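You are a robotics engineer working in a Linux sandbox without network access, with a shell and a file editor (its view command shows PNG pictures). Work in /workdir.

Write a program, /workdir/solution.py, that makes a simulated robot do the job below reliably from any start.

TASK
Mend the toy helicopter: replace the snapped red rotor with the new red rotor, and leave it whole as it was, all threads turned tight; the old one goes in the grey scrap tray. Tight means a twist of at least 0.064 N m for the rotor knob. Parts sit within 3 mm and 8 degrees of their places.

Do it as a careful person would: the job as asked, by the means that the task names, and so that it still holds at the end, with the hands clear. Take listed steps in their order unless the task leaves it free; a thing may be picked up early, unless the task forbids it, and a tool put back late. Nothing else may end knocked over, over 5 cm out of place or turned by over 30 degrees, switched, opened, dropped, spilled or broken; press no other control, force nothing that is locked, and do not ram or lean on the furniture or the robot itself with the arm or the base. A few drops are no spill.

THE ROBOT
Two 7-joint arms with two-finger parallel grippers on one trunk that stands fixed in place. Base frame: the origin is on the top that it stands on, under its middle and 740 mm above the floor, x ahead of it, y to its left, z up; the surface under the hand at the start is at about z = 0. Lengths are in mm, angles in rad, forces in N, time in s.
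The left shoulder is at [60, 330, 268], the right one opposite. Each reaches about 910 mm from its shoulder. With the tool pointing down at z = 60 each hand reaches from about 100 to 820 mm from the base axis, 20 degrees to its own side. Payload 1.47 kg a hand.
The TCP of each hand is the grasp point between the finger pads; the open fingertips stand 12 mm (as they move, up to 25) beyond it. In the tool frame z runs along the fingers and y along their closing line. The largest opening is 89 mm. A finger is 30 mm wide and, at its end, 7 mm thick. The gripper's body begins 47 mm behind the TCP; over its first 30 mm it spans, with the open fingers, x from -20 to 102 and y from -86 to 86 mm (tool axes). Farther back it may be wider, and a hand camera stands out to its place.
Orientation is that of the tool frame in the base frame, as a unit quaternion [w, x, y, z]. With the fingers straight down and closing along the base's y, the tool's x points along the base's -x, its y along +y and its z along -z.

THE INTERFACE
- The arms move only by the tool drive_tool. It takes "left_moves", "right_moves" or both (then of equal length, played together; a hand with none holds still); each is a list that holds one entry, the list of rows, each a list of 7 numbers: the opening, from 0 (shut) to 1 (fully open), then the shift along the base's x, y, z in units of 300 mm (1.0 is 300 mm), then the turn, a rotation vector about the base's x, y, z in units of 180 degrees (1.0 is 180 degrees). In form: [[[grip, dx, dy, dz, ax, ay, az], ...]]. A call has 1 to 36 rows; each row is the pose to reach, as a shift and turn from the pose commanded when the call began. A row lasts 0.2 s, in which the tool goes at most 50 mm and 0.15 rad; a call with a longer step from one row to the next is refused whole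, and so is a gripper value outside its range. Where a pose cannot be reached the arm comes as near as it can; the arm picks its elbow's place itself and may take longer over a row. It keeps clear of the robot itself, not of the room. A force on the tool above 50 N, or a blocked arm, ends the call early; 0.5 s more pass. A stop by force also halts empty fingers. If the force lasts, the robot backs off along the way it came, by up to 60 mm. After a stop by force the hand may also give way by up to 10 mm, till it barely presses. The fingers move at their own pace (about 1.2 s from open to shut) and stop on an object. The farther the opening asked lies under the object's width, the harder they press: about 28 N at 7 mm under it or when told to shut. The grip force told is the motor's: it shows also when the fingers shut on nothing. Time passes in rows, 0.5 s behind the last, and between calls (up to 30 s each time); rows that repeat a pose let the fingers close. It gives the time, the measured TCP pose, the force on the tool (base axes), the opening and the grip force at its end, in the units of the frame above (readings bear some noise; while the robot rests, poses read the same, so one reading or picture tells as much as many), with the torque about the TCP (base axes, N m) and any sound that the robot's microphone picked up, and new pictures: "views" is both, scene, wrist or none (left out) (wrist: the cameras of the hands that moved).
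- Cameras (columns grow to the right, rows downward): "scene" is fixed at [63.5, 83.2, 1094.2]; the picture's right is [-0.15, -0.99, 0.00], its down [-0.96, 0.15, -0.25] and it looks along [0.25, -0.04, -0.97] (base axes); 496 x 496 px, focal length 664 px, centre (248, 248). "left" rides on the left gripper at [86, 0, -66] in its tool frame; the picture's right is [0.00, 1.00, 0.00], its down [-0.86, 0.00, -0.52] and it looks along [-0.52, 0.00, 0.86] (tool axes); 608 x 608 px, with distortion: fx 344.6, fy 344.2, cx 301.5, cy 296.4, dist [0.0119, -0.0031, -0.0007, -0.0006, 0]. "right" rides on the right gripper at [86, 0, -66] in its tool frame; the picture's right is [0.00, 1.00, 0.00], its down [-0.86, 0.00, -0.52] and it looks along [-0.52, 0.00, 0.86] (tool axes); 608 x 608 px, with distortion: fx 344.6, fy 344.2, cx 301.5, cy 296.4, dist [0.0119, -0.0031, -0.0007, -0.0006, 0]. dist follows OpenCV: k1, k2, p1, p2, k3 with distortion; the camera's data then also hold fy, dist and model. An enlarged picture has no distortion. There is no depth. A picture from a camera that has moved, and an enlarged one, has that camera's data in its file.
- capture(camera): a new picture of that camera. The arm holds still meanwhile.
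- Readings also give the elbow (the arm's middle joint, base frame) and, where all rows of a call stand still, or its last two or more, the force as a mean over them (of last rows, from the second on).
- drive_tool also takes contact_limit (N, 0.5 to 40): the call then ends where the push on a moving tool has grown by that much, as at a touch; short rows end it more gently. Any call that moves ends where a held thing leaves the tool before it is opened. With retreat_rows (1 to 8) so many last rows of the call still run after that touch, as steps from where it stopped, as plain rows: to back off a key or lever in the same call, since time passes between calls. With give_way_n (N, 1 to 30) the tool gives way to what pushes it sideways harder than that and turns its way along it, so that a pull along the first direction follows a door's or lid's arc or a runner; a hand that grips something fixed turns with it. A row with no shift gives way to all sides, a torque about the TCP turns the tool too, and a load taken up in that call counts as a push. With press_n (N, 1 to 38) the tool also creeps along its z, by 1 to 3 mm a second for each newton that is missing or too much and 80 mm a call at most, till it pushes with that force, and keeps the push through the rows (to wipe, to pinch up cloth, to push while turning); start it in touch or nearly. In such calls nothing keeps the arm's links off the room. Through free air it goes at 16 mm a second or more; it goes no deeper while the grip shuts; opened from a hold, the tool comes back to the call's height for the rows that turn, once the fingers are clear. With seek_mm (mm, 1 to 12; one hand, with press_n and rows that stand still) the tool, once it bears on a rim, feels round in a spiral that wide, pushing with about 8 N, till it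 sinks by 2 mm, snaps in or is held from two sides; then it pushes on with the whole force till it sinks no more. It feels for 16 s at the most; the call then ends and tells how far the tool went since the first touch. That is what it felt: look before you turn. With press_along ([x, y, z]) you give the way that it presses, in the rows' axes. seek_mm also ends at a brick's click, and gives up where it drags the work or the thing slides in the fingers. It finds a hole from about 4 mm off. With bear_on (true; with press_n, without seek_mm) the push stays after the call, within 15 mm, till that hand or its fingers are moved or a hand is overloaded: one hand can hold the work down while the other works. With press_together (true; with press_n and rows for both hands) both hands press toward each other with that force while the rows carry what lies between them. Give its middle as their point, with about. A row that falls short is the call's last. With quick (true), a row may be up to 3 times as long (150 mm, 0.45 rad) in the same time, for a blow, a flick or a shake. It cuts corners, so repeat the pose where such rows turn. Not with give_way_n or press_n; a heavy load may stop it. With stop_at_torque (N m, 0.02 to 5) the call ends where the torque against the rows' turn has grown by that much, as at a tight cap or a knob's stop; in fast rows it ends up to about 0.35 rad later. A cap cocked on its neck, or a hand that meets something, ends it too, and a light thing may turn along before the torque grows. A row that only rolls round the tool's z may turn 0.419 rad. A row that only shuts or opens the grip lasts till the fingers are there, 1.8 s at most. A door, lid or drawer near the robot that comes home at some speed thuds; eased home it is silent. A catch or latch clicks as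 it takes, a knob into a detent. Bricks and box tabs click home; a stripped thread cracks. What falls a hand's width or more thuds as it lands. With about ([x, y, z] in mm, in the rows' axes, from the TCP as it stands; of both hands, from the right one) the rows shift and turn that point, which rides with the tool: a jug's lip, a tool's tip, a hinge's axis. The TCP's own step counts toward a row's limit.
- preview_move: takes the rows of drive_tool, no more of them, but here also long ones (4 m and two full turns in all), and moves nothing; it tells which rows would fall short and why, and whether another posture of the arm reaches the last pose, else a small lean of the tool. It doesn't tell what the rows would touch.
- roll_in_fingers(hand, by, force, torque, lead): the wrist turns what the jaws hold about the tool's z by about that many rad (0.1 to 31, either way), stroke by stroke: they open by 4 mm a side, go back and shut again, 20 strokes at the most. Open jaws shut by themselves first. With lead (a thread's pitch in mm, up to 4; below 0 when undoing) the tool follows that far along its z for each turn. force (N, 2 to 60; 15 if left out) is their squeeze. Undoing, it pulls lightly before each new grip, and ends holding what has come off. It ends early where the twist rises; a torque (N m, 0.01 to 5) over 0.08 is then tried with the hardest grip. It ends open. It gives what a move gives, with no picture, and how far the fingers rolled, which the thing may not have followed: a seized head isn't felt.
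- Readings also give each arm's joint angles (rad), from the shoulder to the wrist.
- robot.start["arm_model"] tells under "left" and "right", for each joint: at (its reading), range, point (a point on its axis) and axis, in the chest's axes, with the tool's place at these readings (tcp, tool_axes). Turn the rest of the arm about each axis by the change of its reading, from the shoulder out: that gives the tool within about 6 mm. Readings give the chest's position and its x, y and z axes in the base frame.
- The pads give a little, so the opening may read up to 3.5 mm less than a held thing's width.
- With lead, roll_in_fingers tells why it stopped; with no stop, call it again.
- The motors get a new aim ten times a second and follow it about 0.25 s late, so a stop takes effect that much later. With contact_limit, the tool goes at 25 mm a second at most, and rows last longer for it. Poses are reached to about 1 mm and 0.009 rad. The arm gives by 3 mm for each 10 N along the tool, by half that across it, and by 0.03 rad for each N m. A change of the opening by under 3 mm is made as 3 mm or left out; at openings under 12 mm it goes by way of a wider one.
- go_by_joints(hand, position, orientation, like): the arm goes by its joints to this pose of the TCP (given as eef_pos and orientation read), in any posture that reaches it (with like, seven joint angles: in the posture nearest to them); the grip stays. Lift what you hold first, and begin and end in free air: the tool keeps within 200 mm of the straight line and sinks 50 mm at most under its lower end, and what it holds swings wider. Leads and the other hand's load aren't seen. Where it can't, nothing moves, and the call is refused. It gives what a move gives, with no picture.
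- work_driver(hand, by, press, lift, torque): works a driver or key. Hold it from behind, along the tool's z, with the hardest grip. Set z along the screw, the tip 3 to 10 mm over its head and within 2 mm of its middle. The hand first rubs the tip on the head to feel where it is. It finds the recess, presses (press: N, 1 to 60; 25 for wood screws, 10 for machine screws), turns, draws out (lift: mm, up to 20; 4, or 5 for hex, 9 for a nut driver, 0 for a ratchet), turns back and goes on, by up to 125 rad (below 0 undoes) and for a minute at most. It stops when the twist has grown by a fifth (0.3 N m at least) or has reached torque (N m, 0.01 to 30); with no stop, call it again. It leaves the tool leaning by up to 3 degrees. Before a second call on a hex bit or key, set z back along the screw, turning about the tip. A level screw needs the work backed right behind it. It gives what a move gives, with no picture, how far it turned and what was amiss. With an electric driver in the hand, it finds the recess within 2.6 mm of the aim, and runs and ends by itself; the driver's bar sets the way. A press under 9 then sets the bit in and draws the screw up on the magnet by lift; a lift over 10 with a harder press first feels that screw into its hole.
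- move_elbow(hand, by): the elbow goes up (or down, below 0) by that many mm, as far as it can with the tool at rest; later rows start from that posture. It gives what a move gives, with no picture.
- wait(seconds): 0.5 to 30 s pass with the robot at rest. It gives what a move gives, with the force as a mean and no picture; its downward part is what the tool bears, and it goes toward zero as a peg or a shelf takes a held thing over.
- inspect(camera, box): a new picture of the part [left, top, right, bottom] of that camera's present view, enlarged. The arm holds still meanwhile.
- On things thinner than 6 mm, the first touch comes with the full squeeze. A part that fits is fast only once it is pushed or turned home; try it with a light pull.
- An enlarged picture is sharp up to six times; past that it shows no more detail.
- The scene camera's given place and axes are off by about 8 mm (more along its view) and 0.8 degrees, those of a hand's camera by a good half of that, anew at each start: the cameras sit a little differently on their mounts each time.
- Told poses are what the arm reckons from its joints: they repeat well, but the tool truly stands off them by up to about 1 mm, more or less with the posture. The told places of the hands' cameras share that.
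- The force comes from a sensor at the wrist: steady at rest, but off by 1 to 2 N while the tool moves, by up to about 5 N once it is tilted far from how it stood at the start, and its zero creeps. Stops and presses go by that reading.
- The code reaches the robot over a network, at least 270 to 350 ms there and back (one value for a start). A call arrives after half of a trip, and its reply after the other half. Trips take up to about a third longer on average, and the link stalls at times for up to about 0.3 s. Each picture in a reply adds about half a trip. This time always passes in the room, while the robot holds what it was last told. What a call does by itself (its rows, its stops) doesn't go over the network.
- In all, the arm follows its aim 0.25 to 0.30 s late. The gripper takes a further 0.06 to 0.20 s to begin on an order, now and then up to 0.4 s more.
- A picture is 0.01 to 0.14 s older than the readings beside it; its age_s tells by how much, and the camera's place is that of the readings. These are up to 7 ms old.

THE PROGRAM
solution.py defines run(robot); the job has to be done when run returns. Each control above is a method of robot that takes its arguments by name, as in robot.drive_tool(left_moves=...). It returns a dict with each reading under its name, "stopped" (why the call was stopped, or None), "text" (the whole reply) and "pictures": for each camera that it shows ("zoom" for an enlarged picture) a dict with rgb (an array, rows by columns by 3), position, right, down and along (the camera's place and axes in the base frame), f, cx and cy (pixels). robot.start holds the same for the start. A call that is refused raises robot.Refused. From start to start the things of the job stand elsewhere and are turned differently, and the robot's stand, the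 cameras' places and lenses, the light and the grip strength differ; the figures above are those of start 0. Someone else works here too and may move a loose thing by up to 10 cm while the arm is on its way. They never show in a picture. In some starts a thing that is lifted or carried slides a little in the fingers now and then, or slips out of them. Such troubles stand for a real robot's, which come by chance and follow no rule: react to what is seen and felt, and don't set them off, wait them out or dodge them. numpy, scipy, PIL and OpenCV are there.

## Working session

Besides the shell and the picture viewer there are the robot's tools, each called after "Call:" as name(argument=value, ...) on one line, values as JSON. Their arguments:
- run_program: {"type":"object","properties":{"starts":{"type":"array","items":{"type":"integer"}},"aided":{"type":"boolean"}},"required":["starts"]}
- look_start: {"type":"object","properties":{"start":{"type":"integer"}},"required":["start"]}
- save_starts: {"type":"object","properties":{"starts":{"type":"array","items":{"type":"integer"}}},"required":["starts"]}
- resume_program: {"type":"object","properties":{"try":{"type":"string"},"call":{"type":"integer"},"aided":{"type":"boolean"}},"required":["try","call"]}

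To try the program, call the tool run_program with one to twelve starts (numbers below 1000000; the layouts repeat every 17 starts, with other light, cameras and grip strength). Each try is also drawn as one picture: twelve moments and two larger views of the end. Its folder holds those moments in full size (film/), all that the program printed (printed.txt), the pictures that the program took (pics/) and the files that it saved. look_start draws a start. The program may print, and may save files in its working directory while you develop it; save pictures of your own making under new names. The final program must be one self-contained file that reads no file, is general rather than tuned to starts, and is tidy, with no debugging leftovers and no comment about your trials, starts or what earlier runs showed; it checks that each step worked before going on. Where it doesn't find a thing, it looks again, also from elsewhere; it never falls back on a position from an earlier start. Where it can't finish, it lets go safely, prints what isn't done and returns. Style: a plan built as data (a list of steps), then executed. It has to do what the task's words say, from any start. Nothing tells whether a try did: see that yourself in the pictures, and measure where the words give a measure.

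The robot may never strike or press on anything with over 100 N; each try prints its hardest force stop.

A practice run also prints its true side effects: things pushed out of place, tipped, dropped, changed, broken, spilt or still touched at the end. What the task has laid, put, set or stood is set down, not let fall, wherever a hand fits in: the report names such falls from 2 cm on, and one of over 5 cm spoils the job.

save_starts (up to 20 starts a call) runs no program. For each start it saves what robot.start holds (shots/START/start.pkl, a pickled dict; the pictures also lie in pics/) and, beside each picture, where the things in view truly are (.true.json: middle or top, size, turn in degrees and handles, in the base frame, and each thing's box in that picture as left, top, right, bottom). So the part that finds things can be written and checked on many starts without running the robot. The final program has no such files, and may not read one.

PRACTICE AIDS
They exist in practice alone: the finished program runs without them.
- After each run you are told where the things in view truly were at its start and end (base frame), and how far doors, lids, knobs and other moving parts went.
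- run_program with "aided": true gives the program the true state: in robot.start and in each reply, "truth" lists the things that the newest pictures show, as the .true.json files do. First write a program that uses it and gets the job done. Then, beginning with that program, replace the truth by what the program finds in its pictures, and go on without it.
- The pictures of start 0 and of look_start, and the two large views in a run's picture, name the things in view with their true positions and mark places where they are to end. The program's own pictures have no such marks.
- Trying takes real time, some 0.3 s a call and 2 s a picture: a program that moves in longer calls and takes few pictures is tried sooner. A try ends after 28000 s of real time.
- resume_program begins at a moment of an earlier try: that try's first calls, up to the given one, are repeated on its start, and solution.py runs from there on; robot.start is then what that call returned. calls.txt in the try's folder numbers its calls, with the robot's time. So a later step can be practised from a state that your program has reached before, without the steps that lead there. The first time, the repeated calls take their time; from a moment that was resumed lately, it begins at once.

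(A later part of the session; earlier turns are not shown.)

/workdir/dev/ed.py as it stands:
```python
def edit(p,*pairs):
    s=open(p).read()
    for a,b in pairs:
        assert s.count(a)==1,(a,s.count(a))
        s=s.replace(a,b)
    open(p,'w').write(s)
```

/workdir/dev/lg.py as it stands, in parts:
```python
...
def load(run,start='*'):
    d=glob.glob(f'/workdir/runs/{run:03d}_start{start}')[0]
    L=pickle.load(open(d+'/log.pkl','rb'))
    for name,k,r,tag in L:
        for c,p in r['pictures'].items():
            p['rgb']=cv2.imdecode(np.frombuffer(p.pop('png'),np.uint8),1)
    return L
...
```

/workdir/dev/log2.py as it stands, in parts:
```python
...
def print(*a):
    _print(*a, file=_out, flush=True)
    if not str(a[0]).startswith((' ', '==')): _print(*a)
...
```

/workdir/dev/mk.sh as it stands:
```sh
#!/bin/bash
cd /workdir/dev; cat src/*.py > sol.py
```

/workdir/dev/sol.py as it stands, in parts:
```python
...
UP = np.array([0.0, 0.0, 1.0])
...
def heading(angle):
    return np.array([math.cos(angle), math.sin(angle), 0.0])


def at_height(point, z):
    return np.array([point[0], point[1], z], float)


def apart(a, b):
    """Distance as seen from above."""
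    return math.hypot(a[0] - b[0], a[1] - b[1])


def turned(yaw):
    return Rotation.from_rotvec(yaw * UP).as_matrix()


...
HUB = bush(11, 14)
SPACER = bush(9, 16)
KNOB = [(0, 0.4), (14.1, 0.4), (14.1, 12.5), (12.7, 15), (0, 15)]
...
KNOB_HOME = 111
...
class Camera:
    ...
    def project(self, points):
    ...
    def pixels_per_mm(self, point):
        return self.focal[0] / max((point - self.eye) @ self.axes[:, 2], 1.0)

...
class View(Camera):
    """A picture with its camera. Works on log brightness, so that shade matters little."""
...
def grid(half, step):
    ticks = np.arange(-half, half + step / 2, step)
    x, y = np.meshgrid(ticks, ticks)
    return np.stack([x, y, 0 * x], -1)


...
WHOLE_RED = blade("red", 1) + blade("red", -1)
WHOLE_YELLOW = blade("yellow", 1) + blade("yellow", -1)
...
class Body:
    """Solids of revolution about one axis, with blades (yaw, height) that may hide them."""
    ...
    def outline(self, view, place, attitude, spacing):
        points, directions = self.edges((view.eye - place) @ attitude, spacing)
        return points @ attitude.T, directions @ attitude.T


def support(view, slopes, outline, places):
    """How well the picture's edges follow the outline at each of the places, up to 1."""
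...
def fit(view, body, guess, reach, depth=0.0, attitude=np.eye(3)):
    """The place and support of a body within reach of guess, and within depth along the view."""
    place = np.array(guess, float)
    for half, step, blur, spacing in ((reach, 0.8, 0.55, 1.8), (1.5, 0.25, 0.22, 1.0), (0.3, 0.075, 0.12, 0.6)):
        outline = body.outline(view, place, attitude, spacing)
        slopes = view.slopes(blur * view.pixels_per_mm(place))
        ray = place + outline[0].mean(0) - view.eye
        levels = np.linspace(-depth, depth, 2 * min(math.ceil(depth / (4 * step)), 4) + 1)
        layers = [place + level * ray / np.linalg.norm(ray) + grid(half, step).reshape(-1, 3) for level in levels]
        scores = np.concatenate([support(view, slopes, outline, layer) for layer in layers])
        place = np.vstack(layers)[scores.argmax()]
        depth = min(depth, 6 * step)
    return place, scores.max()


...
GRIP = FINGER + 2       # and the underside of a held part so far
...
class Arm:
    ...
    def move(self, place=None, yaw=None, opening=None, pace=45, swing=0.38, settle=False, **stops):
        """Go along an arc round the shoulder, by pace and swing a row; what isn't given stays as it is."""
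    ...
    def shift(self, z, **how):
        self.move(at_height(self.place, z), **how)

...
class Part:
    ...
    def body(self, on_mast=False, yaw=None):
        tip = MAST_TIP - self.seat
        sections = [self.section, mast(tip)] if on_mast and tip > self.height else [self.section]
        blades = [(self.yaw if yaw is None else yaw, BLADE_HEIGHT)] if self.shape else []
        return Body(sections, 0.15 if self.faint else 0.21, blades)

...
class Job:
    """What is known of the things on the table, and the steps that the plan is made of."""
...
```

Call:
run_program(starts=[116,114,106,18], aided=true)

```text
start 116: the program ran to its end; ended at 992 s after 533 calls; force stops 0; side effects: none; picture: runs/034_start116/film.png
truly, at the start (base frame, mm): toy helicopter middle [266.0, 147.0, 61.0], turned -166.0 degrees; new red rotor middle [320.0, -52.0, 11.0], turned -91.0 degrees; rotor spacer middle [230.0, 138.0, 88.0], turned -166.0 degrees; yellow rotor middle [230.0, 138.0, 103.0], turned -58.0 degrees; rotor knob middle [230.0, 138.0, 119.0], turned -166.0 degrees; snapped red rotor middle [243.0, 147.0, 73.0], turned -146.0 degrees; heli tray left top [325.0, 452.0, 4.0], turned -97.0 degrees; helicopter leaflet middle [514.0, -101.0, 133.0], turned -93.0 degrees; cream spares tray middle [320.0, -52.0, 7.0], turned -91.0 degrees; teal painting t-shirt middle [513.0, 271.0, 37.0], its own corners (two of the hem, then the upper outer ends) [[433.0, 272.0, 2.0], [507.0, 282.0, 1.0], [562.0, 177.0, 1.0], [459.0, 354.0, 1.0]], the middle of its top edge [597.0, 257.0, 5.0], 19% lying open; grey scrap tray middle [325.0, 452.0, 10.0], turned -97.0 degrees
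truly, at the end (base frame, mm): toy helicopter middle [266.0, 148.0, 61.0], turned -166.0 degrees; new red rotor middle [229.0, 139.0, 73.0], turned 35.0 degrees; rotor spacer middle [230.0, 138.0, 88.0], turned 7.0 degrees; yellow rotor middle [230.0, 139.0, 103.0], turned -58.0 degrees; rotor knob middle [230.0, 139.0, 119.0], turned 52.0 degrees; snapped red rotor middle [326.0, 437.0, 11.0], turned 83.0 degrees; heli tray left top [325.0, 452.0, 4.0], turned -97.0 degrees; helicopter leaflet middle [514.0, -101.0, 133.0], turned -93.0 degrees; grey scrap tray middle [325.0, 452.0, 10.0], turned -97.0 degrees; teal painting t-shirt middle [513.0, 271.0, 37.0], its own corners (two of the hem, then the upper outer ends) [[433.0, 272.0, 2.0], [507.0, 282.0, 1.0], [562.0, 177.0, 1.0], [459.0, 354.0, 1.0]], the middle of its top edge [597.0, 257.0, 5.0], 19% lying open; cream spares tray middle [320.0, -52.0, 7.0], turned -91.0 degrees
mount the yellow rotor: the yellow rotor has slipped out of the fingers
The helicopter is mended.

start 114: the program ran to its end; ended at 957 s after 513 calls; force stops 0; side effects: none; picture: runs/034_start114/film.png
truly, at the start (base frame, mm): toy helicopter middle [327.0, 149.0, 61.0], turned -112.0 degrees; new red rotor middle [358.0, -123.0, 11.0], turned -101.0 degrees; yellow rotor middle [314.0, 115.0, 103.0], turned -4.0 degrees; rotor knob middle [314.0, 115.0, 119.0], turned -112.0 degrees; snapped red rotor middle [314.0, 131.0, 73.0], turned -92.0 degrees; heli tray left top [304.0, 484.0, 4.0], turned -83.0 degrees; helicopter leaflet middle [572.0, -114.0, 133.0], turned -91.0 degrees; cream spares tray middle [358.0, -123.0, 7.0], turned -101.0 degrees; teal painting t-shirt middle [563.0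, 271.0, 37.0], its own corners (two of the hem, then the upper outer ends) [[483.0, 272.0, 2.0], [557.0, 282.0, 1.0], [612.0, 177.0, 1.0], [509.0, 354.0, 1.0]], the middle of its top edge [647.0, 257.0, 5.0], 19% lying open; grey scrap tray middle [304.0, 484.0, 10.0], turned -83.0 degrees
truly, at the end (base frame, mm): toy helicopter middle [319.0, 144.0, 61.0], turned -119.0 degrees; new red rotor middle [301.0, 113.0, 73.0], turned -97.0 degrees; rotor spacer middle [301.0, 113.0, 88.0], turned 166.0 degrees; yellow rotor middle [301.0, 112.0, 103.0], turned -10.0 degrees; rotor knob middle [301.0, 112.0, 119.0], turned 98.0 degrees; snapped red rotor middle [308.0, 470.0, 11.0], turned 96.0 degrees; heli tray left top [304.0, 484.0, 4.0], turned -83.0 degrees; grey scrap tray middle [304.0, 484.0, 10.0], turned -83.0 degrees; cream spares tray middle [358.0, -123.0, 7.0], turned -101.0 degrees; helicopter leaflet middle [572.0, -114.0, 133.0], turned -91.0 degrees; teal painting t-shirt middle [563.0, 271.0, 37.0], its own corners (two of the hem, then the upper outer ends) [[483.0, 272.0, 2.0], [557.0, 282.0, 1.0], [612.0, 177.0, 1.0], [509.0, 354.0, 1.0]], the middle of its top edge [647.0, 257.0, 5.0], 19% lying open
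The helicopter is mended.

start 106: the program ran to its end; ended at 969 s after 534 calls; force stops 0; side effects: none; picture: runs/034_start106/film.png
truly, at the start (base frame, mm): toy helicopter middle [285.0, 151.0, 61.0], turned -141.0 degrees; new red rotor middle [363.0, -134.0, 11.0], turned -89.0 degrees; rotor spacer middle [256.0, 128.0, 88.0], turned -141.0 degrees; yellow rotor middle [256.0, 128.0, 103.0], turned -33.0 degrees; rotor knob middle [256.0, 128.0, 119.0], turned -141.0 degrees; snapped red rotor middle [264.0, 141.0, 73.0], turned -121.0 degrees; heli tray left top [344.0, 447.0, 4.0], turned -93.0 degrees; helicopter leaflet middle [597.0, -65.0, 133.0], turned -86.0 degrees; grey scrap tray middle [344.0, 447.0, 10.0], turned -93.0 degrees; teal painting t-shirt middle [563.0, 270.0, 37.0], its own corners (two of the hem, then the upper outer ends) [[483.0, 271.0, 2.0], [557.0, 282.0, 1.0], [612.0, 177.0, 1.0], [509.0, 353.0, 1.0]], the middle of its top edge [648.0, 257.0, 5.0], 19% lying open; cream spares tray middle [363.0, -134.0, 7.0], turned -89.0 degrees
truly, at the end (base frame, mm): toy helicopter middle [284.0, 152.0, 61.0], turned -141.0 degrees; new red rotor middle [256.0, 129.0, 73.0], turned -119.0 degrees; rotor spacer middle [255.0, 128.0, 88.0], turned -146.0 degrees; yellow rotor middle [255.0, 128.0, 103.0], turned -34.0 degrees; rotor knob middle [255.0, 129.0, 119.0], turned 34.0 degrees; snapped red rotor middle [345.0, 433.0, 11.0], turned 87.0 degrees; heli tray left top [344.0, 447.0, 4.0], turned -93.0 degrees; grey scrap tray middle [344.0, 447.0, 10.0], turned -93.0 degrees; cream spares tray middle [363.0, -134.0, 7.0], turned -89.0 degrees; teal painting t-shirt middle [563.0, 270.0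, 37.0], its own corners (two of the hem, then the upper outer ends) [[483.0, 271.0, 2.0], [557.0, 282.0, 1.0], [612.0, 177.0, 1.0], [509.0, 353.0, 1.0]], the middle of its top edge [648.0, 257.0, 5.0], 19% lying open; helicopter leaflet middle [597.0, -65.0, 133.0], turned -86.0 degrees
The helicopter is mended.

start 18: the program ran to its end; ended at 1013 s after 560 calls; force stops 0; side effects: none; picture: runs/034_start18/film.png
truly, at the start (base frame, mm): toy helicopter middle [223.0, 113.0, 61.0], turned -104.0 degrees; new red rotor middle [294.0, -145.0, 11.0], turned -99.0 degrees; rotor spacer middle [214.0, 77.0, 88.0], turned -104.0 degrees; yellow rotor middle [214.0, 77.0, 103.0], turned 3.0 degrees; rotor knob middle [214.0, 77.0, 119.0], turned -104.0 degrees; snapped red rotor middle [212.0, 92.0, 73.0], turned -84.0 degrees; heli tray left top [276.0, 414.0, 4.0], turned -105.0 degrees; helicopter leaflet middle [534.0, -175.0, 133.0], turned -86.0 degrees; teal painting t-shirt middle [513.0, 220.0, 37.0], its own corners (two of the hem, then the upper outer ends) [[433.0, 221.0, 2.0], [507.0, 232.0, 1.0], [562.0, 127.0, 1.0], [459.0, 303.0, 1.0]], the middle of its top edge [598.0, 207.0, 5.0], 19% lying open; cream spares tray middle [294.0, -145.0, 7.0], turned -99.0 degrees; grey scrap tray middle [276.0, 414.0, 10.0], turned -105.0 degrees
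truly, at the end (base frame, mm): toy helicopter middle [223.0, 112.0, 61.0], turned -105.0 degrees; new red rotor middle [213.0, 76.0, 73.0], turned -83.0 degrees; rotor spacer middle [214.0, 75.0, 88.0], turned -106.0 degrees; yellow rotor middle [214.0, 76.0, 103.0], turned 4.0 degrees; rotor knob middle [214.0, 76.0, 119.0], turned 103.0 degrees; snapped red rotor middle [274.0, 400.0, 11.0], turned 75.0 degrees; heli tray left top [276.0, 414.0, 4.0], turned -105.0 degrees; helicopter leaflet middle [534.0, -175.0, 133.0], turned -86.0 degrees; cream spares tray middle [294.0, -145.0, 7.0], turned -99.0 degrees; grey scrap tray middle [276.0, 414.0, 10.0], turned -105.0 degrees; teal painting t-shirt middle [513.0, 220.0, 37.0], its own corners (two of the hem, then the upper outer ends) [[433.0, 221.0, 2.0], [507.0, 232.0, 1.0], [562.0, 127.0, 1.0], [459.0, 303.0, 1.0]], the middle of its top edge [598.0, 207.0, 5.0], 19% lying open
mount the new rotor: the new rotor has missed the mast's tip
The helicopter is mended.
```

```bash
cd /workdir/dev; cat show.py | head -20; awk '/== mount the yellow rotor/{c++} c==1||c==2' ../runs/034_start116/trace.txt | head -22 | cut -c1-230; echo; awk '/== mount the new rotor/{c++} c==1||c==2' ../runs/034_start18/trace.txt | head -34 | cut -c1-230
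```

```text
import sys,pickle,numpy as np
run,s,a,b=int(sys.argv[1]),sys.argv[2],int(sys.argv[3]),int(sys.argv[4]); names=sys.argv[5:]
L=pickle.load(open(f'/workdir/runs/{run:03d}_start{s}/log.pkl','rb'))
for i in range(a,b+1):
    n,k,r,t=L[i]; h='left' if 'left_moves' in k else 'right'
    T={x['name']:x for x in r.get('truth',[])}
    print(i,n[:5],'<'.join(x for x in t.split(':')[-1].split('<') if x not in('play','move','g'))[:32],*( [r[h+'_eef_pos'],'F',r[h+'_ft_force'],'T',r[h+'_ft_torque'],'w',r[h+'_grip_width']] if h+'_eef_pos' in r else []),*['| %s y%.0f t%.0f'%([int(v) for v in x['centre']],x['yaw'],x['tilt']) for nm in names for m,x in T.items() if nm in m])
== mount the yellow rotor call 346 t 662.4
      349 fit ([158.1, -69.6, 0.2], 0.44) guess [160.0, -70.0, 0.0]
      351 tilt 0.05 z 61.5 F [-0.4, 0.3, 0.0] Tz 0.03 w 32.3
      353 close_on None z 27.0 F [-0.4, 0.2, 0.1] Tz 0.02 w 21.2
   !! call 354 stopped in row 5 (right hand): the held thing left the tool; the commanded pose is now the measured one
   truth: helicopter [247, 156, 61] y-148 t0; new [215, 137, 73] y52 t0; spacer [216, 137, 88] y30 t0; yellow [159, -71, 7] y120 t0; knob [319, -229, 8] y-55 t0; snapped [326, 437, 11] y83 t0;
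mount the yellow rotor: the yellow rotor has slipped out of the fingers
== mount the yellow rotor call 358 t 689.2
      359 find_shape ([158.6, -69.6, 2.0], 5.23, 0.88) 
      361 fit ([158.2, -70.3, 0.2], 0.45) guess [158.6, -69.6, 2.0]
      363 tilt 0.04 z 62.9 F [-0.5, 0.5, 0.2] Tz 0.02 w 31.9
      365 close_on None z 27.4 F [-0.5, 0.2, 0.5] Tz 0.02 w 21.2
      369 fit ([215.5, 137.3, 80.0], 0.30) guess [215.2, 137.2, 80.0]
      370 fit ([197.5, 118.8, 144.8], 0.36) guess [198.4, 118.8, 142.4]
      371 hold_over_mast [-0.9, -0.0, -24.8] helicopter [247, 156, 61] y-148 t0; new [215, 137, 73] y52 t0; spacer [216, 137, 88] y30 t0; yellow [216, 137, 132] y-41 t0; knob [319, -229, 8] y-55 t0; snapped [326, 437, 11] y83 t0;
      372 steady_push -0.40 
      377 steady_push -0.10 
      382 touch_down 120.30 z 120.3 F [-0.9, 0.1, 0.3] Tz 0.02 w 20.8
      385 fit ([214.9, 138.4, 96.0], 0.41) guess [215.5, 137.3, 96.0]
   truth: helicopter [247, 157, 61] y-148 t0; new [215, 138, 73] y52 t0; spacer [216, 137, 88] y30 t0; yellow [216, 138, 103] y-41 t0; knob [319, -229, 8] y-55 t0; snapped [326, 437, 11] y83 t0;
== start the knob on its thread call 386 t 741.1
      389 fit ([318.7, -228.6, 0.5], 0.33) guess [320.0, -230.0, 0.0]

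== mount the new rotor call 281 t 540.1
      283 fit ([293.6, -145.5, 3.4], 0.49) guess [291.2, -141.5, 2.0]
      285 tilt -0.00 z 63.7 F [0.0, 0.1, -0.4] Tz 0.01 w 32.5
      287 close_on None z 31.5 F [0.0, -0.1, -0.1] Tz 0.01 w 20.8
      291 fit ([202.9, 83.6, 58.0], 0.34) guess [203.7, 82.8, 58.0]
      292 fit ([183.7, 66.8, 141.7], 0.30) guess [181.9, 71.3, 143.0]
      293 hold_over_mast [1.8, -4.5, -28.5] helicopter [200, 120, 61] y-85 t0; new [201, 88, 137] y-64 t0; spacer [171, -100, 8] y-108 t0; yellow [362, 169, 7] y-60 t0; knob [361, -329, 8] y29 t0; snapped [274, 400, 11] y75 t0;
      294 steady_push -0.50 
   truth: helicopter [200, 121, 61] y-85 t0; new [199, 83, 135] y-64 t0; spacer [171, -100, 8] y-108 t0; yellow [362, 169, 7] y-60 t0; knob [361, -329, 8] y29 t0; snapped [274, 400, 11] y75 t0;
mount the new rotor: the new rotor has missed the mast's tip
== mount the new rotor call 322 t 615.2
      324 fit ([203.1, 84.2, 58.0], 0.33) guess [202.9, 83.6, 58.0]
      325 fit ([179.9, 72.1, 145.7], 0.42) guess [179.8, 72.4, 143.5]
      326 hold_over_mast [0.1, -0.3, -25.0] helicopter [200, 121, 61] y-85 t0; new [203, 84, 133] y-64 t0; spacer [171, -100, 8] y-108 t0; yellow [362, 169, 7] y-60 t0; knob [361, -329, 8] y29 t0; snapped [274, 400, 11] y75 t0;
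      327 steady_push -0.60 
      332 steady_push -0.70 
      337 touch_down 90.70 z 90.7 F [-0.3, 0.7, 2.1] Tz -0.01 w 20.8
      340 fit ([202.8, 84.7, 66.0], 0.42) guess [203.1, 84.2, 66.0]
   truth: helicopter [200, 121, 61] y-85 t0; new [203, 84, 73] y-64 t0; spacer [171, -100, 8] y-108 t0; yellow [362, 169, 7] y-60 t0; knob [361, -329, 8] y29 t0; snapped [274, 400, 11] y75 t0;
== turn the new rotor true call 341 t 642.8
      343 fit ([203.3, 84.3, 66.0], 0.48) guess [202.8, 84.7, 66.0]
      344 read_yaws None nose 274.2 new rotor 116.0
   truth: helicopter [200, 121, 61] y-85 t0; new [203, 84, 73] y-64 t0; spacer [171, -100, 8] y-108 t0; yellow [362, 169, 7] y-60 t0; knob [361, -329, 8] y29 t0; snapped [274, 400, 11] y75 t0;
== mount the spacer call 345 t 648.4
      347 fit ([170.3, -99.8, -0.3], 0.49) guess [170.0, -100.0, 0.0]
      349 tilt 0.07 z 62.7 F [-0.1, -0.3, -0.8] Tz 0.00 w 28.0
      351 close_on None z 26.8 F [-0.2, 0.3, -0.4] Tz 0.00 w 17.2
      355 fit ([203.0, 84.4, 66.0], 0.43) guess [203.3, 84.3, 66.0]
      356 fit ([192.8, 107.9, 143.1], 0.46) guess [194.0, 107.3, 143.2]
      357 hold_over_mast [-1.2, 0.6, -27.3] helicopter [200, 121, 61] y-85 t0; new [203, 84, 73] y-64 t0; spacer [204, 84, 134] y-86 t0; yellow [362, 169, 7] y-60 t0; knob [361, -329, 8] y29 t0; snapped [274, 400, 11] y75 t0;
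      358 steady_push -0.60 
      363 steady_push -0.50 
      369 touch_down 106.60 z 106.7 F [-0.2, -0.2, -0.1] Tz 0.00 w 17.2
      372 fit ([204.0, 84.2, 80.0], 0.40) guess [203.0, 84.4, 80.0]
```

```bash
cd /workdir/dev && cat > c4.py <<'E'
import pickle,numpy as np,cv2
from sol import *
L=pickle.load(open('../runs/034_start18/log.pkl','rb'))
St=pickle.load(open('../runs/034_start18/states.pkl','rb'))
mount=pickle.loads([x for x in St if x[1]=='mount the new rotor'][0][2])['arms']['right']['mount']
part=Part("new rotor", HUB, 66, WHOLE_RED); ims=[]
for i in (292,325):
    p=L[i][2]['pictures']['zoom']; p=dict(p,rgb=cv2.imdecode(np.frombuffer(p['png'],np.uint8),1)); v=View(p,mount)
    r=[L[j][2] for j in range(i,0,-1) if 'right_eef_pos' in L[j][2]][0]
    tcp=np.array(r['right_eef_pos']); w,x,y,z=r['right_orientation']; att=Rotation.from_quat([x,y,z,w]).as_matrix()*[1,-1,-1]
    im=p['rgb'][...,::-1].copy()
    for (reach,depth),col in (((8,8),(0,255,255)),((2,4),(0,255,0))):
        pl,sc=fit(v,part.body(yaw=0.0),tcp-GRIP*UP,reach,depth,att); print(i,reach,np.round(pl-tcp,1),round(sc,2))
        for u in v.project(pl+part.body(yaw=0.0).outline(v,pl,att,0.8)[0]): cv2.circle(im,tuple(int(round(x)) for x in u),1,col,-1)
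    ims.append(im)
cv2.imwrite('/tmp/m.png',np.hstack(ims))
E
python3 c4.py
```

```text
292 8 [  1.8  -4.5 -28.5] 0.3
292 2 [  0.1  -0.5 -25.1] 0.42
325 8 [  0.1  -0.3 -25. ] 0.42
325 2 [  0.2  -0.4 -25.1] 0.42
```

View /tmp/m.png

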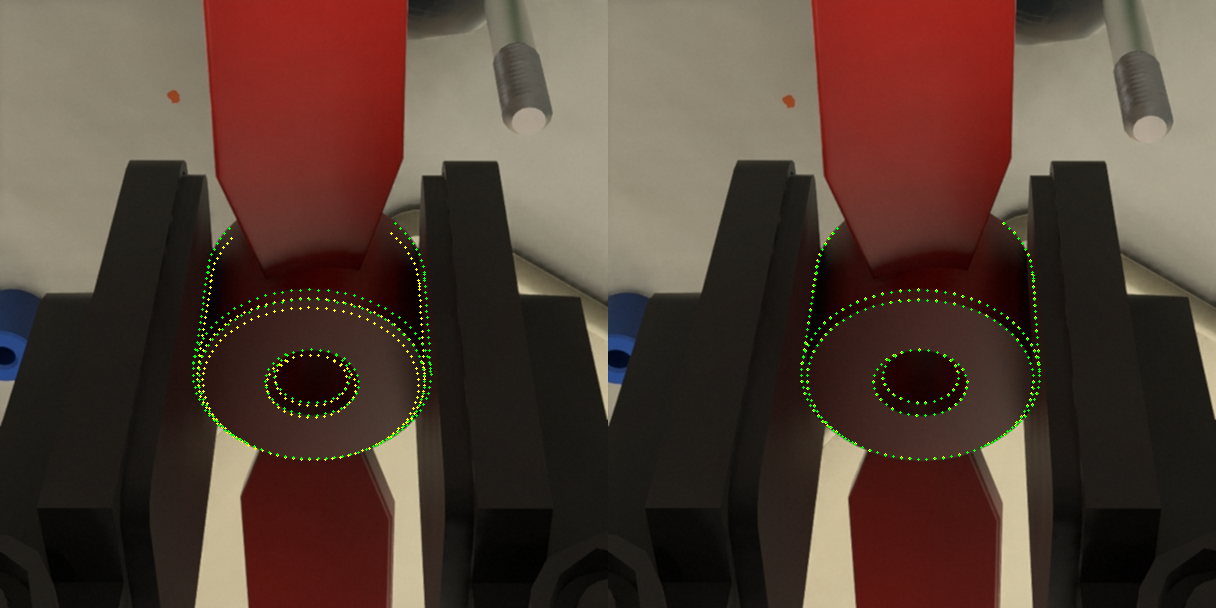

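```bash
cd /workdir/dev && cat > c5.py <<'E'
import pickle,glob,numpy as np,cv2,sys
from multiprocessing import Pool
from sol import *
def fit2(view, body, guess, reach, depth=0.0, attitude=np.eye(3), most=9, n=4):
    place = np.array(guess, float)
    for half, deep, step, blur, spacing in ((reach, depth, 0.8, 0.55, 1.8), (1.5, min(1.5*depth, most), 0.25, 0.22, 1.0), (0.3, min(depth, 1.5), 0.075, 0.12, 0.6)):
        outline = body.outline(view, place, attitude, spacing)
        slopes = view.slopes(blur * view.pixels_per_mm(place))
        ray = place + outline[0].mean(0) - view.eye
        levels = np.linspace(-deep, deep, 2 * min(math.ceil(deep / (4 * step)), n) + 1)
        layers = [place + level * ray / np.linalg.norm(ray) + grid(half, step).reshape(-1, 3) for level in levels]
        scores = np.concatenate([support(view, slopes, outline, layer) for layer in layers])
        place = np.vstack(layers)[scores.argmax()]
    return place, scores.max()
P={'new':Part("new rotor", HUB, 66, WHOLE_RED),'spacer':Part("spacer", SPACER, 80),'yellow':Part("y", HUB, 96, WHOLE_YELLOW),'knob':Part("knob", KNOB, KNOB_HOME, faint=True)}
def one(d):
    L=pickle.load(open(d+'/log.pkl','rb')); St=pickle.load(open(d+'/states.pkl','rb'))
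    mount=pickle.loads(St[-1][2])['arms']['right']['mount']; out=[]; rng=np.random.default_rng(1)
    for i,(n,k,r,t) in enumerate(L):
        if n=='inspect' and ':look_at<hold_over_mast' in t:
            key=[k for k in P if k in t.split(':')[0]][0]; part=P[key]
            p=r['pictures']['zoom']; v=View(dict(p,rgb=cv2.imdecode(np.frombuffer(p['png'],np.uint8),1)),mount)
            q=[L[j][2] for j in range(i,i-6,-1) if 'right_eef_pos' in L[j][2]][0]
            tcp=np.array(q['right_eef_pos']); w,x,y,z=q['right_orientation']; att=Rotation.from_quat([x,y,z,w]).as_matrix()*[1,-1,-1]
            res=[]
            for j in range(4):
                g=tcp-GRIP*UP+rng.uniform(-1.5,1.5,3)*(j>0)
                res.append([f(v,part.body(yaw=0.0),g,8,8,att) for f in (fit,lambda *a:fit2(*a,most=9,n=4),lambda *a:fit2(*a,most=10,n=7))])
            best=max((x for r_ in res for x in r_),key=lambda x:x[1])
            out.append((d[8:],key,round(float(best[1]),2),np.array([[apart(x[0],best[0]) for x in r_] for r_ in res])))
    return out
with Pool(2) as pool: R=sum(pool.map(one,sorted(glob.glob('../runs/02[78]_*')+glob.glob('../runs/034_*'))),[])
E=np.array([r[3] for r in R]); print(E.shape,'over 1mm',(E>1).sum((0,1)),'over .5',(E>.5).sum((0,1)),'mean',E.mean((0,1)))
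for r in R:
    if r[3].max()>1: print(*r[:3],np.round(r[3].T,1).tolist())
E
time python3 c5.py
```

```text
(91, 4, 3) over 1mm [6 1 1] over .5 [10  2  4] mean [0.1393104  0.09691363 0.095173  ]
027_start25 spacer 0.38 [[1.0, 0.1, 0.1, 0.0], [1.2, 0.1, 0.1, 0.1], [1.1, 0.1, 0.1, 0.2]]
028_start32 new 0.33 [[0.0, 0.2, 0.1, 1.1], [0.0, 0.1, 0.0, 0.1], [0.0, 0.3, 0.1, 0.0]]
028_start40 yellow 0.41 [[0.1, 0.0, 1.1, 0.1], [0.1, 0.2, 0.0, 0.1], [0.0, 0.1, 0.1, 0.1]]
034_start18 new 0.42 [[4.0, 0.1, 0.0, 0.1], [0.2, 0.0, 0.1, 0.0], [0.2, 0.0, 0.0, 0.2]]
034_start18 new 0.43 [[0.2, 0.0, 3.6, 3.6], [0.0, 0.2, 0.0, 0.0], [0.0, 0.0, 0.1, 0.2]]
real	1m16.918s
user	2m20.884s
sys	0m3.908s
```

```bash
cd /workdir/dev && python3 show.py 34 116 353 357 yellow; grep -n "def fit" -A14 src/40_outline.py | head -3; python3 - <<'E'
from ed import edit
edit('src/40_outline.py',
("""    for half, step, blur, spacing in ((reach, 0.8, 0.55, 1.8), (1.5, 0.25, 0.22, 1.0), (0.3, 0.075, 0.12, 0.6)):
""","""    for half, deep, step, blur, spacing in ((reach, depth, 0.8, 0.55, 1.8),
                                            (1.5, min(1.5 * depth, 9), 0.25, 0.22, 1.0),
                                            (0.3, min(depth, 1.5), 0.075, 0.12, 0.6)):
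"""),
("""np.linspace(-depth, depth, 2 * min(math.ceil(depth / (4 * step)), 4) + 1)""","""np.linspace(-deep, deep, 2 * min(math.ceil(deep / (4 * step)), 4) + 1)"""),
("""        depth = min(depth, 6 * step)
""",""))
E
./mk.sh
cat > x3.py <<'E'

_dropped = set(); _lift = Job.lift
def _slip_lift(self, part):
    key = (part.name, part in self.stack)
    if key in _dropped: return _lift(self, part)
    _dropped.add(key)
    h = [25, 45, 65][(len(_dropped) + int(abs(self.arm.robot.start['right_eef_pos'][0]))) % 3]
    print('   TEST drop', key, h)
    self.arm.load = part
    if part in self.stack: self.stack.remove(part)
    self.arm.shift(self.arm.place[2] + h, pace=15)
    self.arm.move(opening=part.width + 6)
Job.lift = _slip_lift
E
cat sol.py x3.py log2.py > ../solution.py
```

```text
353 drive close_on<take<mount [157.9, -69.3, 27.0] F [-0.4, 0.2, 0.1] T [-0.03, -0.06, 0.02] w 21.2 | [159, -71, 7] y121 t0
354 drive shift<lift<take<mount [158.0, -69.8, 86.2] F [-0.3, 0.4, 0.2] T [-0.07, -0.05, 0.02] w 0.0 | [159, -71, 7] y120 t0
355 drive shift<ease<recover<works [157.9, -69.6, 85.9] F [-0.3, 0.1, 0.4] T [-0.02, -0.05, 0.02] w 0.0 | [159, -71, 7] y120 t0
356 drive let_go<recover<works<run [157.9, -69.6, 85.9] F [-0.6, 0.4, 0.2] T [-0.06, -0.1, 0.01] w 44.1 | [159, -71, 7] y120 t0
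357 drive shift<recover<works<run [158.2, -70.4, 175.2] F [-0.5, 0.3, 0.0] T [-0.05, -0.09, 0.01] w 44.1 | [159, -71, 7] y120 t0
62:def fit(view, body, guess, reach, depth=0.0, attitude=np.eye(3)):
63-    """The place and support of a body within reach of guess, and within depth along the view."""
64-    place = np.array(guess, float)
```

Call:
run_program(starts=[19,27,30], aided=true)

```text
start 19: the program ran to its end; ended at 870 s after 508 calls; force stops 0; side effects: none; picture: runs/035_start19/film.png
truly, at the start (base frame, mm): toy helicopter middle [229.0, 83.0, 61.0], turned -143.0 degrees; new red rotor middle [334.0, -196.0, 11.0], turned -92.0 degrees; rotor spacer middle [199.0, 61.0, 88.0], turned -143.0 degrees; yellow rotor middle [199.0, 61.0, 103.0], turned -35.0 degrees; rotor knob middle [199.0, 61.0, 119.0], turned -143.0 degrees; snapped red rotor middle [208.0, 74.0, 73.0], turned -123.0 degrees; heli tray left top [374.0, 358.0, 4.0], turned -86.0 degrees; grey scrap tray middle [374.0, 358.0, 10.0], turned -86.0 degrees; teal painting t-shirt middle [563.0, 170.0, 37.0], its own corners (two of the hem, then the upper outer ends) [[483.0, 171.0, 2.0], [557.0, 182.0, 1.0], [612.0, 77.0, 1.0], [509.0, 253.0, 1.0]], the middle of its top edge [647.0, 157.0, 5.0], 19% lying open; cream spares tray middle [334.0, -196.0, 7.0], turned -92.0 degrees; helicopter leaflet middle [562.0, -238.0, 133.0], turned -102.0 degrees
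truly, at the end (base frame, mm): toy helicopter middle [206.0, 98.0, 61.0], turned -116.0 degrees; new red rotor middle [189.0, 65.0, 73.0], turned -97.0 degrees; rotor spacer middle [333.0, 159.0, 9.0], turned -63.0 degrees; yellow rotor middle [361.0, 11.0, 7.0], turned 15.0 degrees; rotor knob middle [360.0, 110.0, 8.0], turned -87.0 degrees; snapped red rotor middle [380.0, 344.0, 11.0], turned 96.0 degrees; heli tray left top [374.0, 358.0, 4.0], turned -86.0 degrees; helicopter leaflet middle [562.0, -238.0, 133.0], turned -102.0 degrees; cream spares tray middle [334.0, -196.0, 7.0], turned -92.0 degrees; grey scrap tray middle [374.0, 358.0, 10.0], turned -86.0 degrees; teal painting t-shirt middle [563.0, 170.0, 37.0], its own corners (two of the hem, then the upper outer ends) [[483.0, 171.0, 2.0], [557.0, 182.0, 1.0], [612.0, 77.0, 1.0], [509.0, 253.0, 1.0]], the middle of its top edge [647.0, 157.0, 5.0], 19% lying open
unscrew the knob: the knob has slipped out of the fingers
lay the yellow rotor aside: the yellow rotor has slipped out of the fingers
lay the spacer aside: the spacer has slipped out of the fingers
put the snapped rotor in the scrap tray: the snapped rotor has slipped out of the fingers
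mount the new rotor: the new rotor has slipped out of the fingers
mount the spacer: the spacer has slipped out of the fingers
mount the spacer: the spacer isn't to be seen
mount the spacer: the spacer isn't to be seen
mount the spacer: the spacer isn't to be seen
Not done: mount the spacer; mount the yellow rotor; start the knob on its thread; screw the knob down; tighten the knob; stand the helicopter as it stood; turn both rotors true; move the hand clear.

start 27: the program ran to its end; ended at 793 s after 418 calls; force stops 0; side effects: none; picture: runs/035_start27/film.png
truly, at the start (base frame, mm): toy helicopter middle [261.0, 186.0, 61.0], turned -73.0 degrees; new red rotor middle [345.0, -62.0, 11.0], turned -109.0 degrees; rotor spacer middle [272.0, 150.0, 88.0], turned -73.0 degrees; yellow rotor middle [272.0, 150.0, 103.0], turned 35.0 degrees; rotor knob middle [272.0, 150.0, 119.0], turned -73.0 degrees; snapped red rotor middle [262.0, 163.0, 73.0], turned -53.0 degrees; heli tray left top [362.0, 433.0, 4.0], turned -104.0 degrees; grey scrap tray middle [362.0, 433.0, 10.0], turned -104.0 degrees; cream spares tray middle [345.0, -62.0, 7.0], turned -109.0 degrees; helicopter leaflet middle [576.0, -157.0, 133.0], turned -93.0 degrees; teal painting t-shirt middle [563.0, 271.0, 37.0], its own corners (two of the hem, then the upper outer ends) [[483.0, 272.0, 2.0], [557.0, 282.0, 1.0], [612.0, 177.0, 1.0], [509.0, 354.0, 1.0]], the middle of its top edge [647.0, 257.0, 5.0], 19% lying open
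truly, at the end (base frame, mm): toy helicopter middle [252.0, 175.0, 61.0], turned -56.0 degrees; new red rotor middle [354.0, -65.0, 14.0], turned -110.0 degrees; rotor spacer middle [370.0, -310.0, 8.0], turned -18.0 degrees; yellow rotor middle [180.0, -59.0, 7.0], turned 60.0 degrees; rotor knob middle [370.0, -250.0, 8.0], turned 57.0 degrees; snapped red rotor middle [360.0, 419.0, 11.0], turned 76.0 degrees; heli tray left top [362.0, 433.0, 4.0], turned -104.0 degrees; grey scrap tray middle [362.0, 433.0, 10.0], turned -104.0 degrees; helicopter leaflet middle [576.0, -157.0, 133.0], turned -93.0 degrees; teal painting t-shirt middle [563.0, 271.0, 37.0], its own corners (two of the hem, then the upper outer ends) [[483.0, 272.0, 2.0], [557.0, 282.0, 1.0], [612.0, 177.0, 1.0], [509.0, 354.0, 1.0]], the middle of its top edge [647.0, 257.0, 5.0], 19% lying open; cream spares tray middle [345.0, -62.0, 7.0], turned -109.0 degrees
unscrew the knob: the knob has slipped out of the fingers
lay the yellow rotor aside: the yellow rotor has slipped out of the fingers
lay the spacer aside: the spacer has slipped out of the fingers
put the snapped rotor in the scrap tray: the snapped rotor has slipped out of the fingers
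mount the new rotor: the new rotor has slipped out of the fingers
mount the new rotor: the new rotor isn't to be seen
mount the new rotor: the new rotor isn't to be seen
mount the new rotor: the new rotor isn't to be seen
Not done: mount the new rotor; turn the new rotor true; mount the spacer; mount the yellow rotor; start the knob on its thread; screw the knob down; tighten the knob; stand the helicopter as it stood; turn both rotors true; move the hand clear.

start 30: the program ran to its end; ended at 1108 s after 548 calls; force stops 0; side effects: none; picture: runs/035_start30/film.png
truly, at the start (base frame, mm): toy helicopter middle [330.0, 130.0, 61.0], turned -69.0 degrees; new red rotor middle [306.0, -100.0, 11.0], turned -91.0 degrees; rotor spacer middle [344.0, 95.0, 88.0], turned -69.0 degrees; yellow rotor middle [344.0, 95.0, 103.0], turned 39.0 degrees; rotor knob middle [344.0, 95.0, 119.0], turned -69.0 degrees; snapped red rotor middle [334.0, 107.0, 73.0], turned -49.0 degrees; heli tray left top [321.0, 425.0, 4.0], turned -99.0 degrees; helicopter leaflet middle [536.0, -139.0, 133.0], turned -88.0 degrees; teal painting t-shirt middle [513.0, 220.0, 37.0], its own corners (two of the hem, then the upper outer ends) [[433.0, 221.0, 2.0], [507.0, 232.0, 1.0], [562.0, 127.0, 1.0], [459.0, 303.0, 1.0]], the middle of its top edge [598.0, 207.0, 5.0], 19% lying open; grey scrap tray middle [321.0, 425.0, 10.0], turned -99.0 degrees; cream spares tray middle [306.0, -100.0, 7.0], turned -91.0 degrees
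truly, at the end (base frame, mm): toy helicopter middle [324.0, 113.0, 61.0], turned -45.0 degrees; new red rotor middle [350.0, 87.0, 73.0], turned -24.0 degrees; yellow rotor middle [161.0, -70.0, 10.0], turned 90.0 degrees; rotor knob middle [359.0, -281.0, 8.0], turned 67.0 degrees; snapped red rotor middle [321.0, 410.0, 11.0], turned 81.0 degrees; heli tray left top [321.0, 425.0, 4.0], turned -99.0 degrees; helicopter leaflet middle [536.0, -139.0, 133.0], turned -88.0 degrees; grey scrap tray middle [321.0, 425.0, 10.0], turned -99.0 degrees; cream spares tray middle [306.0, -100.0, 7.0], turned -91.0 degrees; teal painting t-shirt middle [513.0, 220.0, 37.0], its own corners (two of the hem, then the upper outer ends) [[433.0, 221.0, 2.0], [507.0, 232.0, 1.0], [562.0, 127.0, 1.0], [459.0, 303.0, 1.0]], the middle of its top edge [598.0, 207.0, 5.0], 19% lying open
unscrew the knob: the knob has slipped out of the fingers
lay the yellow rotor aside: the yellow rotor has slipped out of the fingers
lay the spacer aside: the spacer has slipped out of the fingers
put the snapped rotor in the scrap tray: the snapped rotor has slipped out of the fingers
mount the new rotor: the new rotor has slipped out of the fingers
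mount the spacer: the spacer has slipped out of the fingers
mount the yellow rotor: the yellow rotor has slipped out of the fingers
mount the yellow rotor: the yellow rotor can't be located
mount the yellow rotor: the yellow rotor can't be located
mount the yellow rotor: the yellow rotor can't be located
Not done: mount the yellow rotor; start the knob on its thread; screw the knob down; tighten the knob; stand the helicopter as it stood; turn both rotors true; move the hand clear.
```

```bash
cd /workdir/dev && cp sol.py ../solution.py; for s in 19 27 30; do grep -E "TEST" ../runs/035_start$s/trace.txt | tr '\n' ' ' | sed 's/TEST drop//g'; echo; done; cat > c6.py <<'E'
import pickle,numpy as np,cv2
ims=[]
for s,nm in ((19,'rotor spacer'),(27,'new red rotor'),(30,'yellow rotor')):
    L=pickle.load(open(f'../runs/035_start{s}/log.pkl','rb'))
    i0=[i for i,x in enumerate(L) if '_slip_lift' in x[3] or 'let_go<recover' in x[3]]
    i0=[i for i,x in enumerate(L) if 'let_go<recover' in x[3] and nm.split()[-2 if nm[0]!='r' else 1].replace('red','new') in x[3] and 'mount' in x[3]][0]
    print(s,i0,[{k:v for k,v in t.items() if k in('centre','yaw','tilt','size')} for t in L[i0+1][2]['truth'] if t['name']==nm])
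    row=[]
    for n,k,r,t in L[i0:]:
        for c,p in r['pictures'].items():
            if len(row)<3: row.append(cv2.resize(cv2.imdecode(np.frombuffer(p['png'],np.uint8),1)[...,::-1],(400,400)))
    ims.append(np.hstack(row))
cv2.imwrite('/tmp/m.png',np.vstack(ims))
E
python3 c6.py
```

```text
    ('knob', True) 65     ('yellow rotor', True) 25     ('spacer', True) 45     ('snapped rotor', True) 65     ('new rotor', False) 25     ('spacer', False) 45 
    ('knob', True) 25     ('yellow rotor', True) 45     ('spacer', True) 65     ('snapped rotor', True) 25     ('new rotor', False) 45 
    ('knob', True) 45     ('yellow rotor', True) 65     ('spacer', True) 25     ('snapped rotor', True) 45     ('new rotor', False) 65     ('spacer', False) 25     ('yellow rotor', False) 45 
19 420 [{'centre': [333.0, 159.0, 9.0], 'size': [18.0, 17.0, 16.0], 'yaw': -63.0, 'tilt': 90}]
27 378 [{'centre': [354.0, -65.0, 14.0], 'size': [172.0, 21.0, 14.0], 'yaw': -110.0, 'tilt': 90}]
30 464 [{'centre': [161.0, -70.0, 10.0], 'size': [172.0, 21.0, 14.0], 'yaw': 90.0, 'tilt': 90}]
```

View /tmp/m.png

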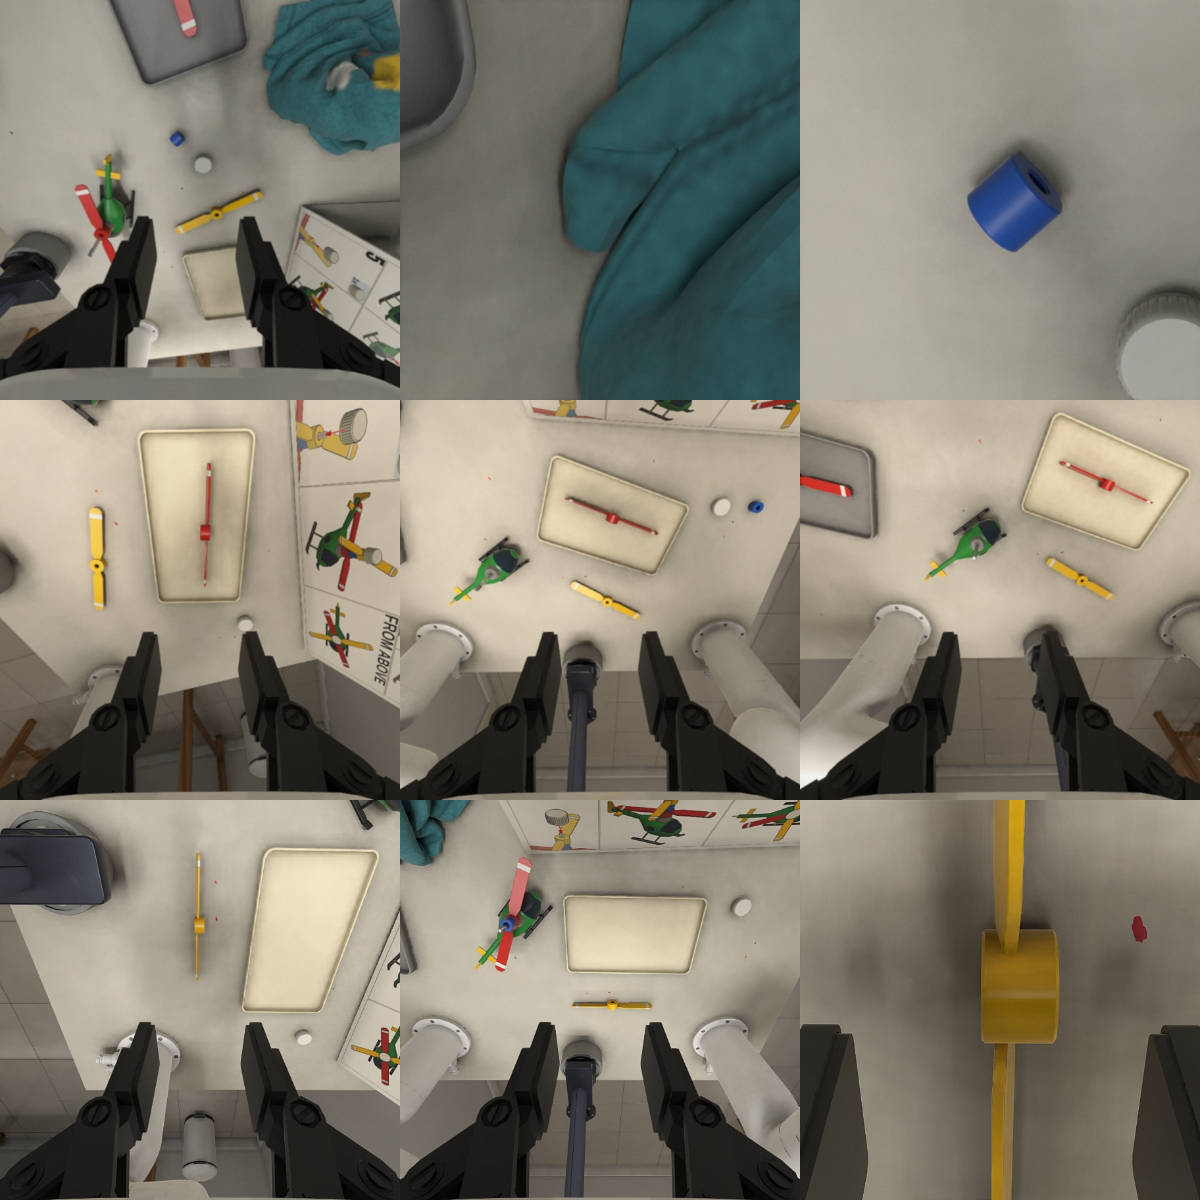

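```bash
cd /workdir/dev && grep -h "truth" ../runs/035_start30/trace.txt | tail -1 | cut -c1-250; grep -h "truth" ../runs/035_start19/trace.txt | tail -1 | cut -c1-250; cat > c7.py <<'E'
import pickle,numpy as np,cv2,time
from sol import *
for s,nm,part in ((19,'rotor spacer',Part("spacer", SPACER, 80)),(30,'yellow rotor',Part("y", HUB, 96, WHOLE_YELLOW))):
    L=pickle.load(open(f'../runs/035_start{s}/log.pkl','rb')); St=pickle.load(open(f'../runs/035_start{s}/states.pkl','rb'))
    mount=pickle.loads(St[-1][2])['arms']['right']['mount']
    print([(c,t) for c,t,b in St][-6:])
    n=0
    for i in range({19:420,30:464}[s],len(L)):
        if L[i][0]!='inspect': continue
        p=L[i][2]['pictures']['zoom']; v=View(dict(p,rgb=cv2.imdecode(np.frombuffer(p['png'],np.uint8),1)),mount)
        ray=v.axes@np.array([*((np.array([304,304])-v.centre)/v.focal),1]); guess=v.eye+ray*(12-v.eye[2])/ray[2]
        t=time.time(); fits=[]
        for yaw in np.radians(range(0,180,10)):
            att=turned(yaw)@Rotation.from_rotvec([0,-math.pi/2,0]).as_matrix()
            pl,sc=fit(v,Body([part.section],0),at_height(guess,part.width/2)+part.height/2*heading(yaw),12,0,att)
            fits.append((round(float(sc),2),round(math.degrees(yaw)),np.round(pl-part.height/2*heading(yaw),1).tolist()))
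        print(s,i,'eye z %.0f'%v.eye[2],sorted(fits)[::-1][:3],'upright %.2f'%fit(v,part.body(),at_height(guess,0),12,4)[1],'%.1fs'%(time.time()-t))
        n+=1
        if n>4: break
E
python3 c7.py
```

```text
   truth: helicopter [324, 113, 61] y-45 t0; new [350, 87, 73] y-24 t0; spacer [350, 87, 88] y-6 t0; yellow [161, -70, 10] y90 t90; knob [359, -281, 8] y67 t0; snapped [321, 410, 11] y81 t0;
   truth: helicopter [206, 98, 61] y-116 t0; new [189, 65, 73] y-97 t0; spacer [333, 159, 9] y-63 t90; yellow [361, 11, 7] y15 t0; knob [360, 110, 8] y-87 t0; snapped [380, 344, 11] y96 t6;
[(376, 'mount the new rotor'), (405, 'turn the new rotor true'), (409, 'mount the spacer'), (421, 'mount the spacer'), (449, 'mount the spacer'), (478, 'mount the spacer')]
19 424 eye z 340 [(0.13, 140, [485.4, 213.9, 9.0]), (0.11, 130, [484.8, 213.8, 9.0]), (0.11, 120, [478.9, 230.5, 9.0])] upright 0.12 0.9s
19 425 eye z 340 [(0.34, 30, [333.2, 159.8, 9.0]), (0.27, 20, [332.7, 160.5, 9.0]), (0.19, 120, [332.2, 160.1, 9.0])] upright 0.12 0.7s
19 426 eye z 340 [(0.14, 150, [201.3, 139.6, 9.0]), (0.13, 160, [201.4, 139.9, 9.0]), (0.12, 60, [190.8, 130.4, 9.0])] upright 0.10 0.7s
19 427 eye z 340 [(0.1, 10, [208.1, 96.5, 9.0]), (0.09, 170, [207.6, 95.5, 9.0]), (0.09, 160, [213.7, 110.9, 9.0])] upright 0.06 0.8s
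19 431 eye z 420 [(0.38, 30, [334.2, 159.8, 9.0]), (0.23, 20, [334.9, 158.8, 9.0]), (0.19, 120, [335.2, 157.6, 9.0])] upright 0.19 0.7s
[(407, 'mount the spacer'), (419, 'mount the spacer'), (452, 'mount the yellow rotor'), (465, 'mount the yellow rotor'), (492, 'mount the yellow rotor'), (519, 'mount the yellow rotor')]
30 473 eye z 128 [(0.36, 0, [161.0, -68.3, 11.0]), (0.18, 10, [162.1, -68.7, 11.0]), (0.13, 170, [159.9, -68.9, 11.0])] upright 0.10 0.8s
30 481 eye z 128 [(0.36, 0, [160.9, -68.0, 11.0]), (0.17, 10, [162.1, -68.6, 11.0]), (0.13, 90, [157.8, -68.0, 11.0])] upright 0.10 0.8s
30 489 eye z 128 [(0.38, 0, [161.0, -67.9, 11.0]), (0.17, 10, [161.9, -67.9, 11.0]), (0.12, 170, [160.0, -68.5, 11.0])] upright 0.08 0.8s
30 500 eye z 128 [(0.41, 0, [161.0, -69.2, 11.0]), (0.17, 10, [162.2, -68.3, 11.0]), (0.14, 90, [157.7, -67.8, 11.0])] upright 0.10 0.8s
30 508 eye z 128 [(0.36, 0, [161.0, -67.7, 11.0]), (0.16, 10, [162.2, -68.3, 11.0]), (0.13, 170, [159.9, -68.4, 11.0])] upright 0.09 0.8s
```

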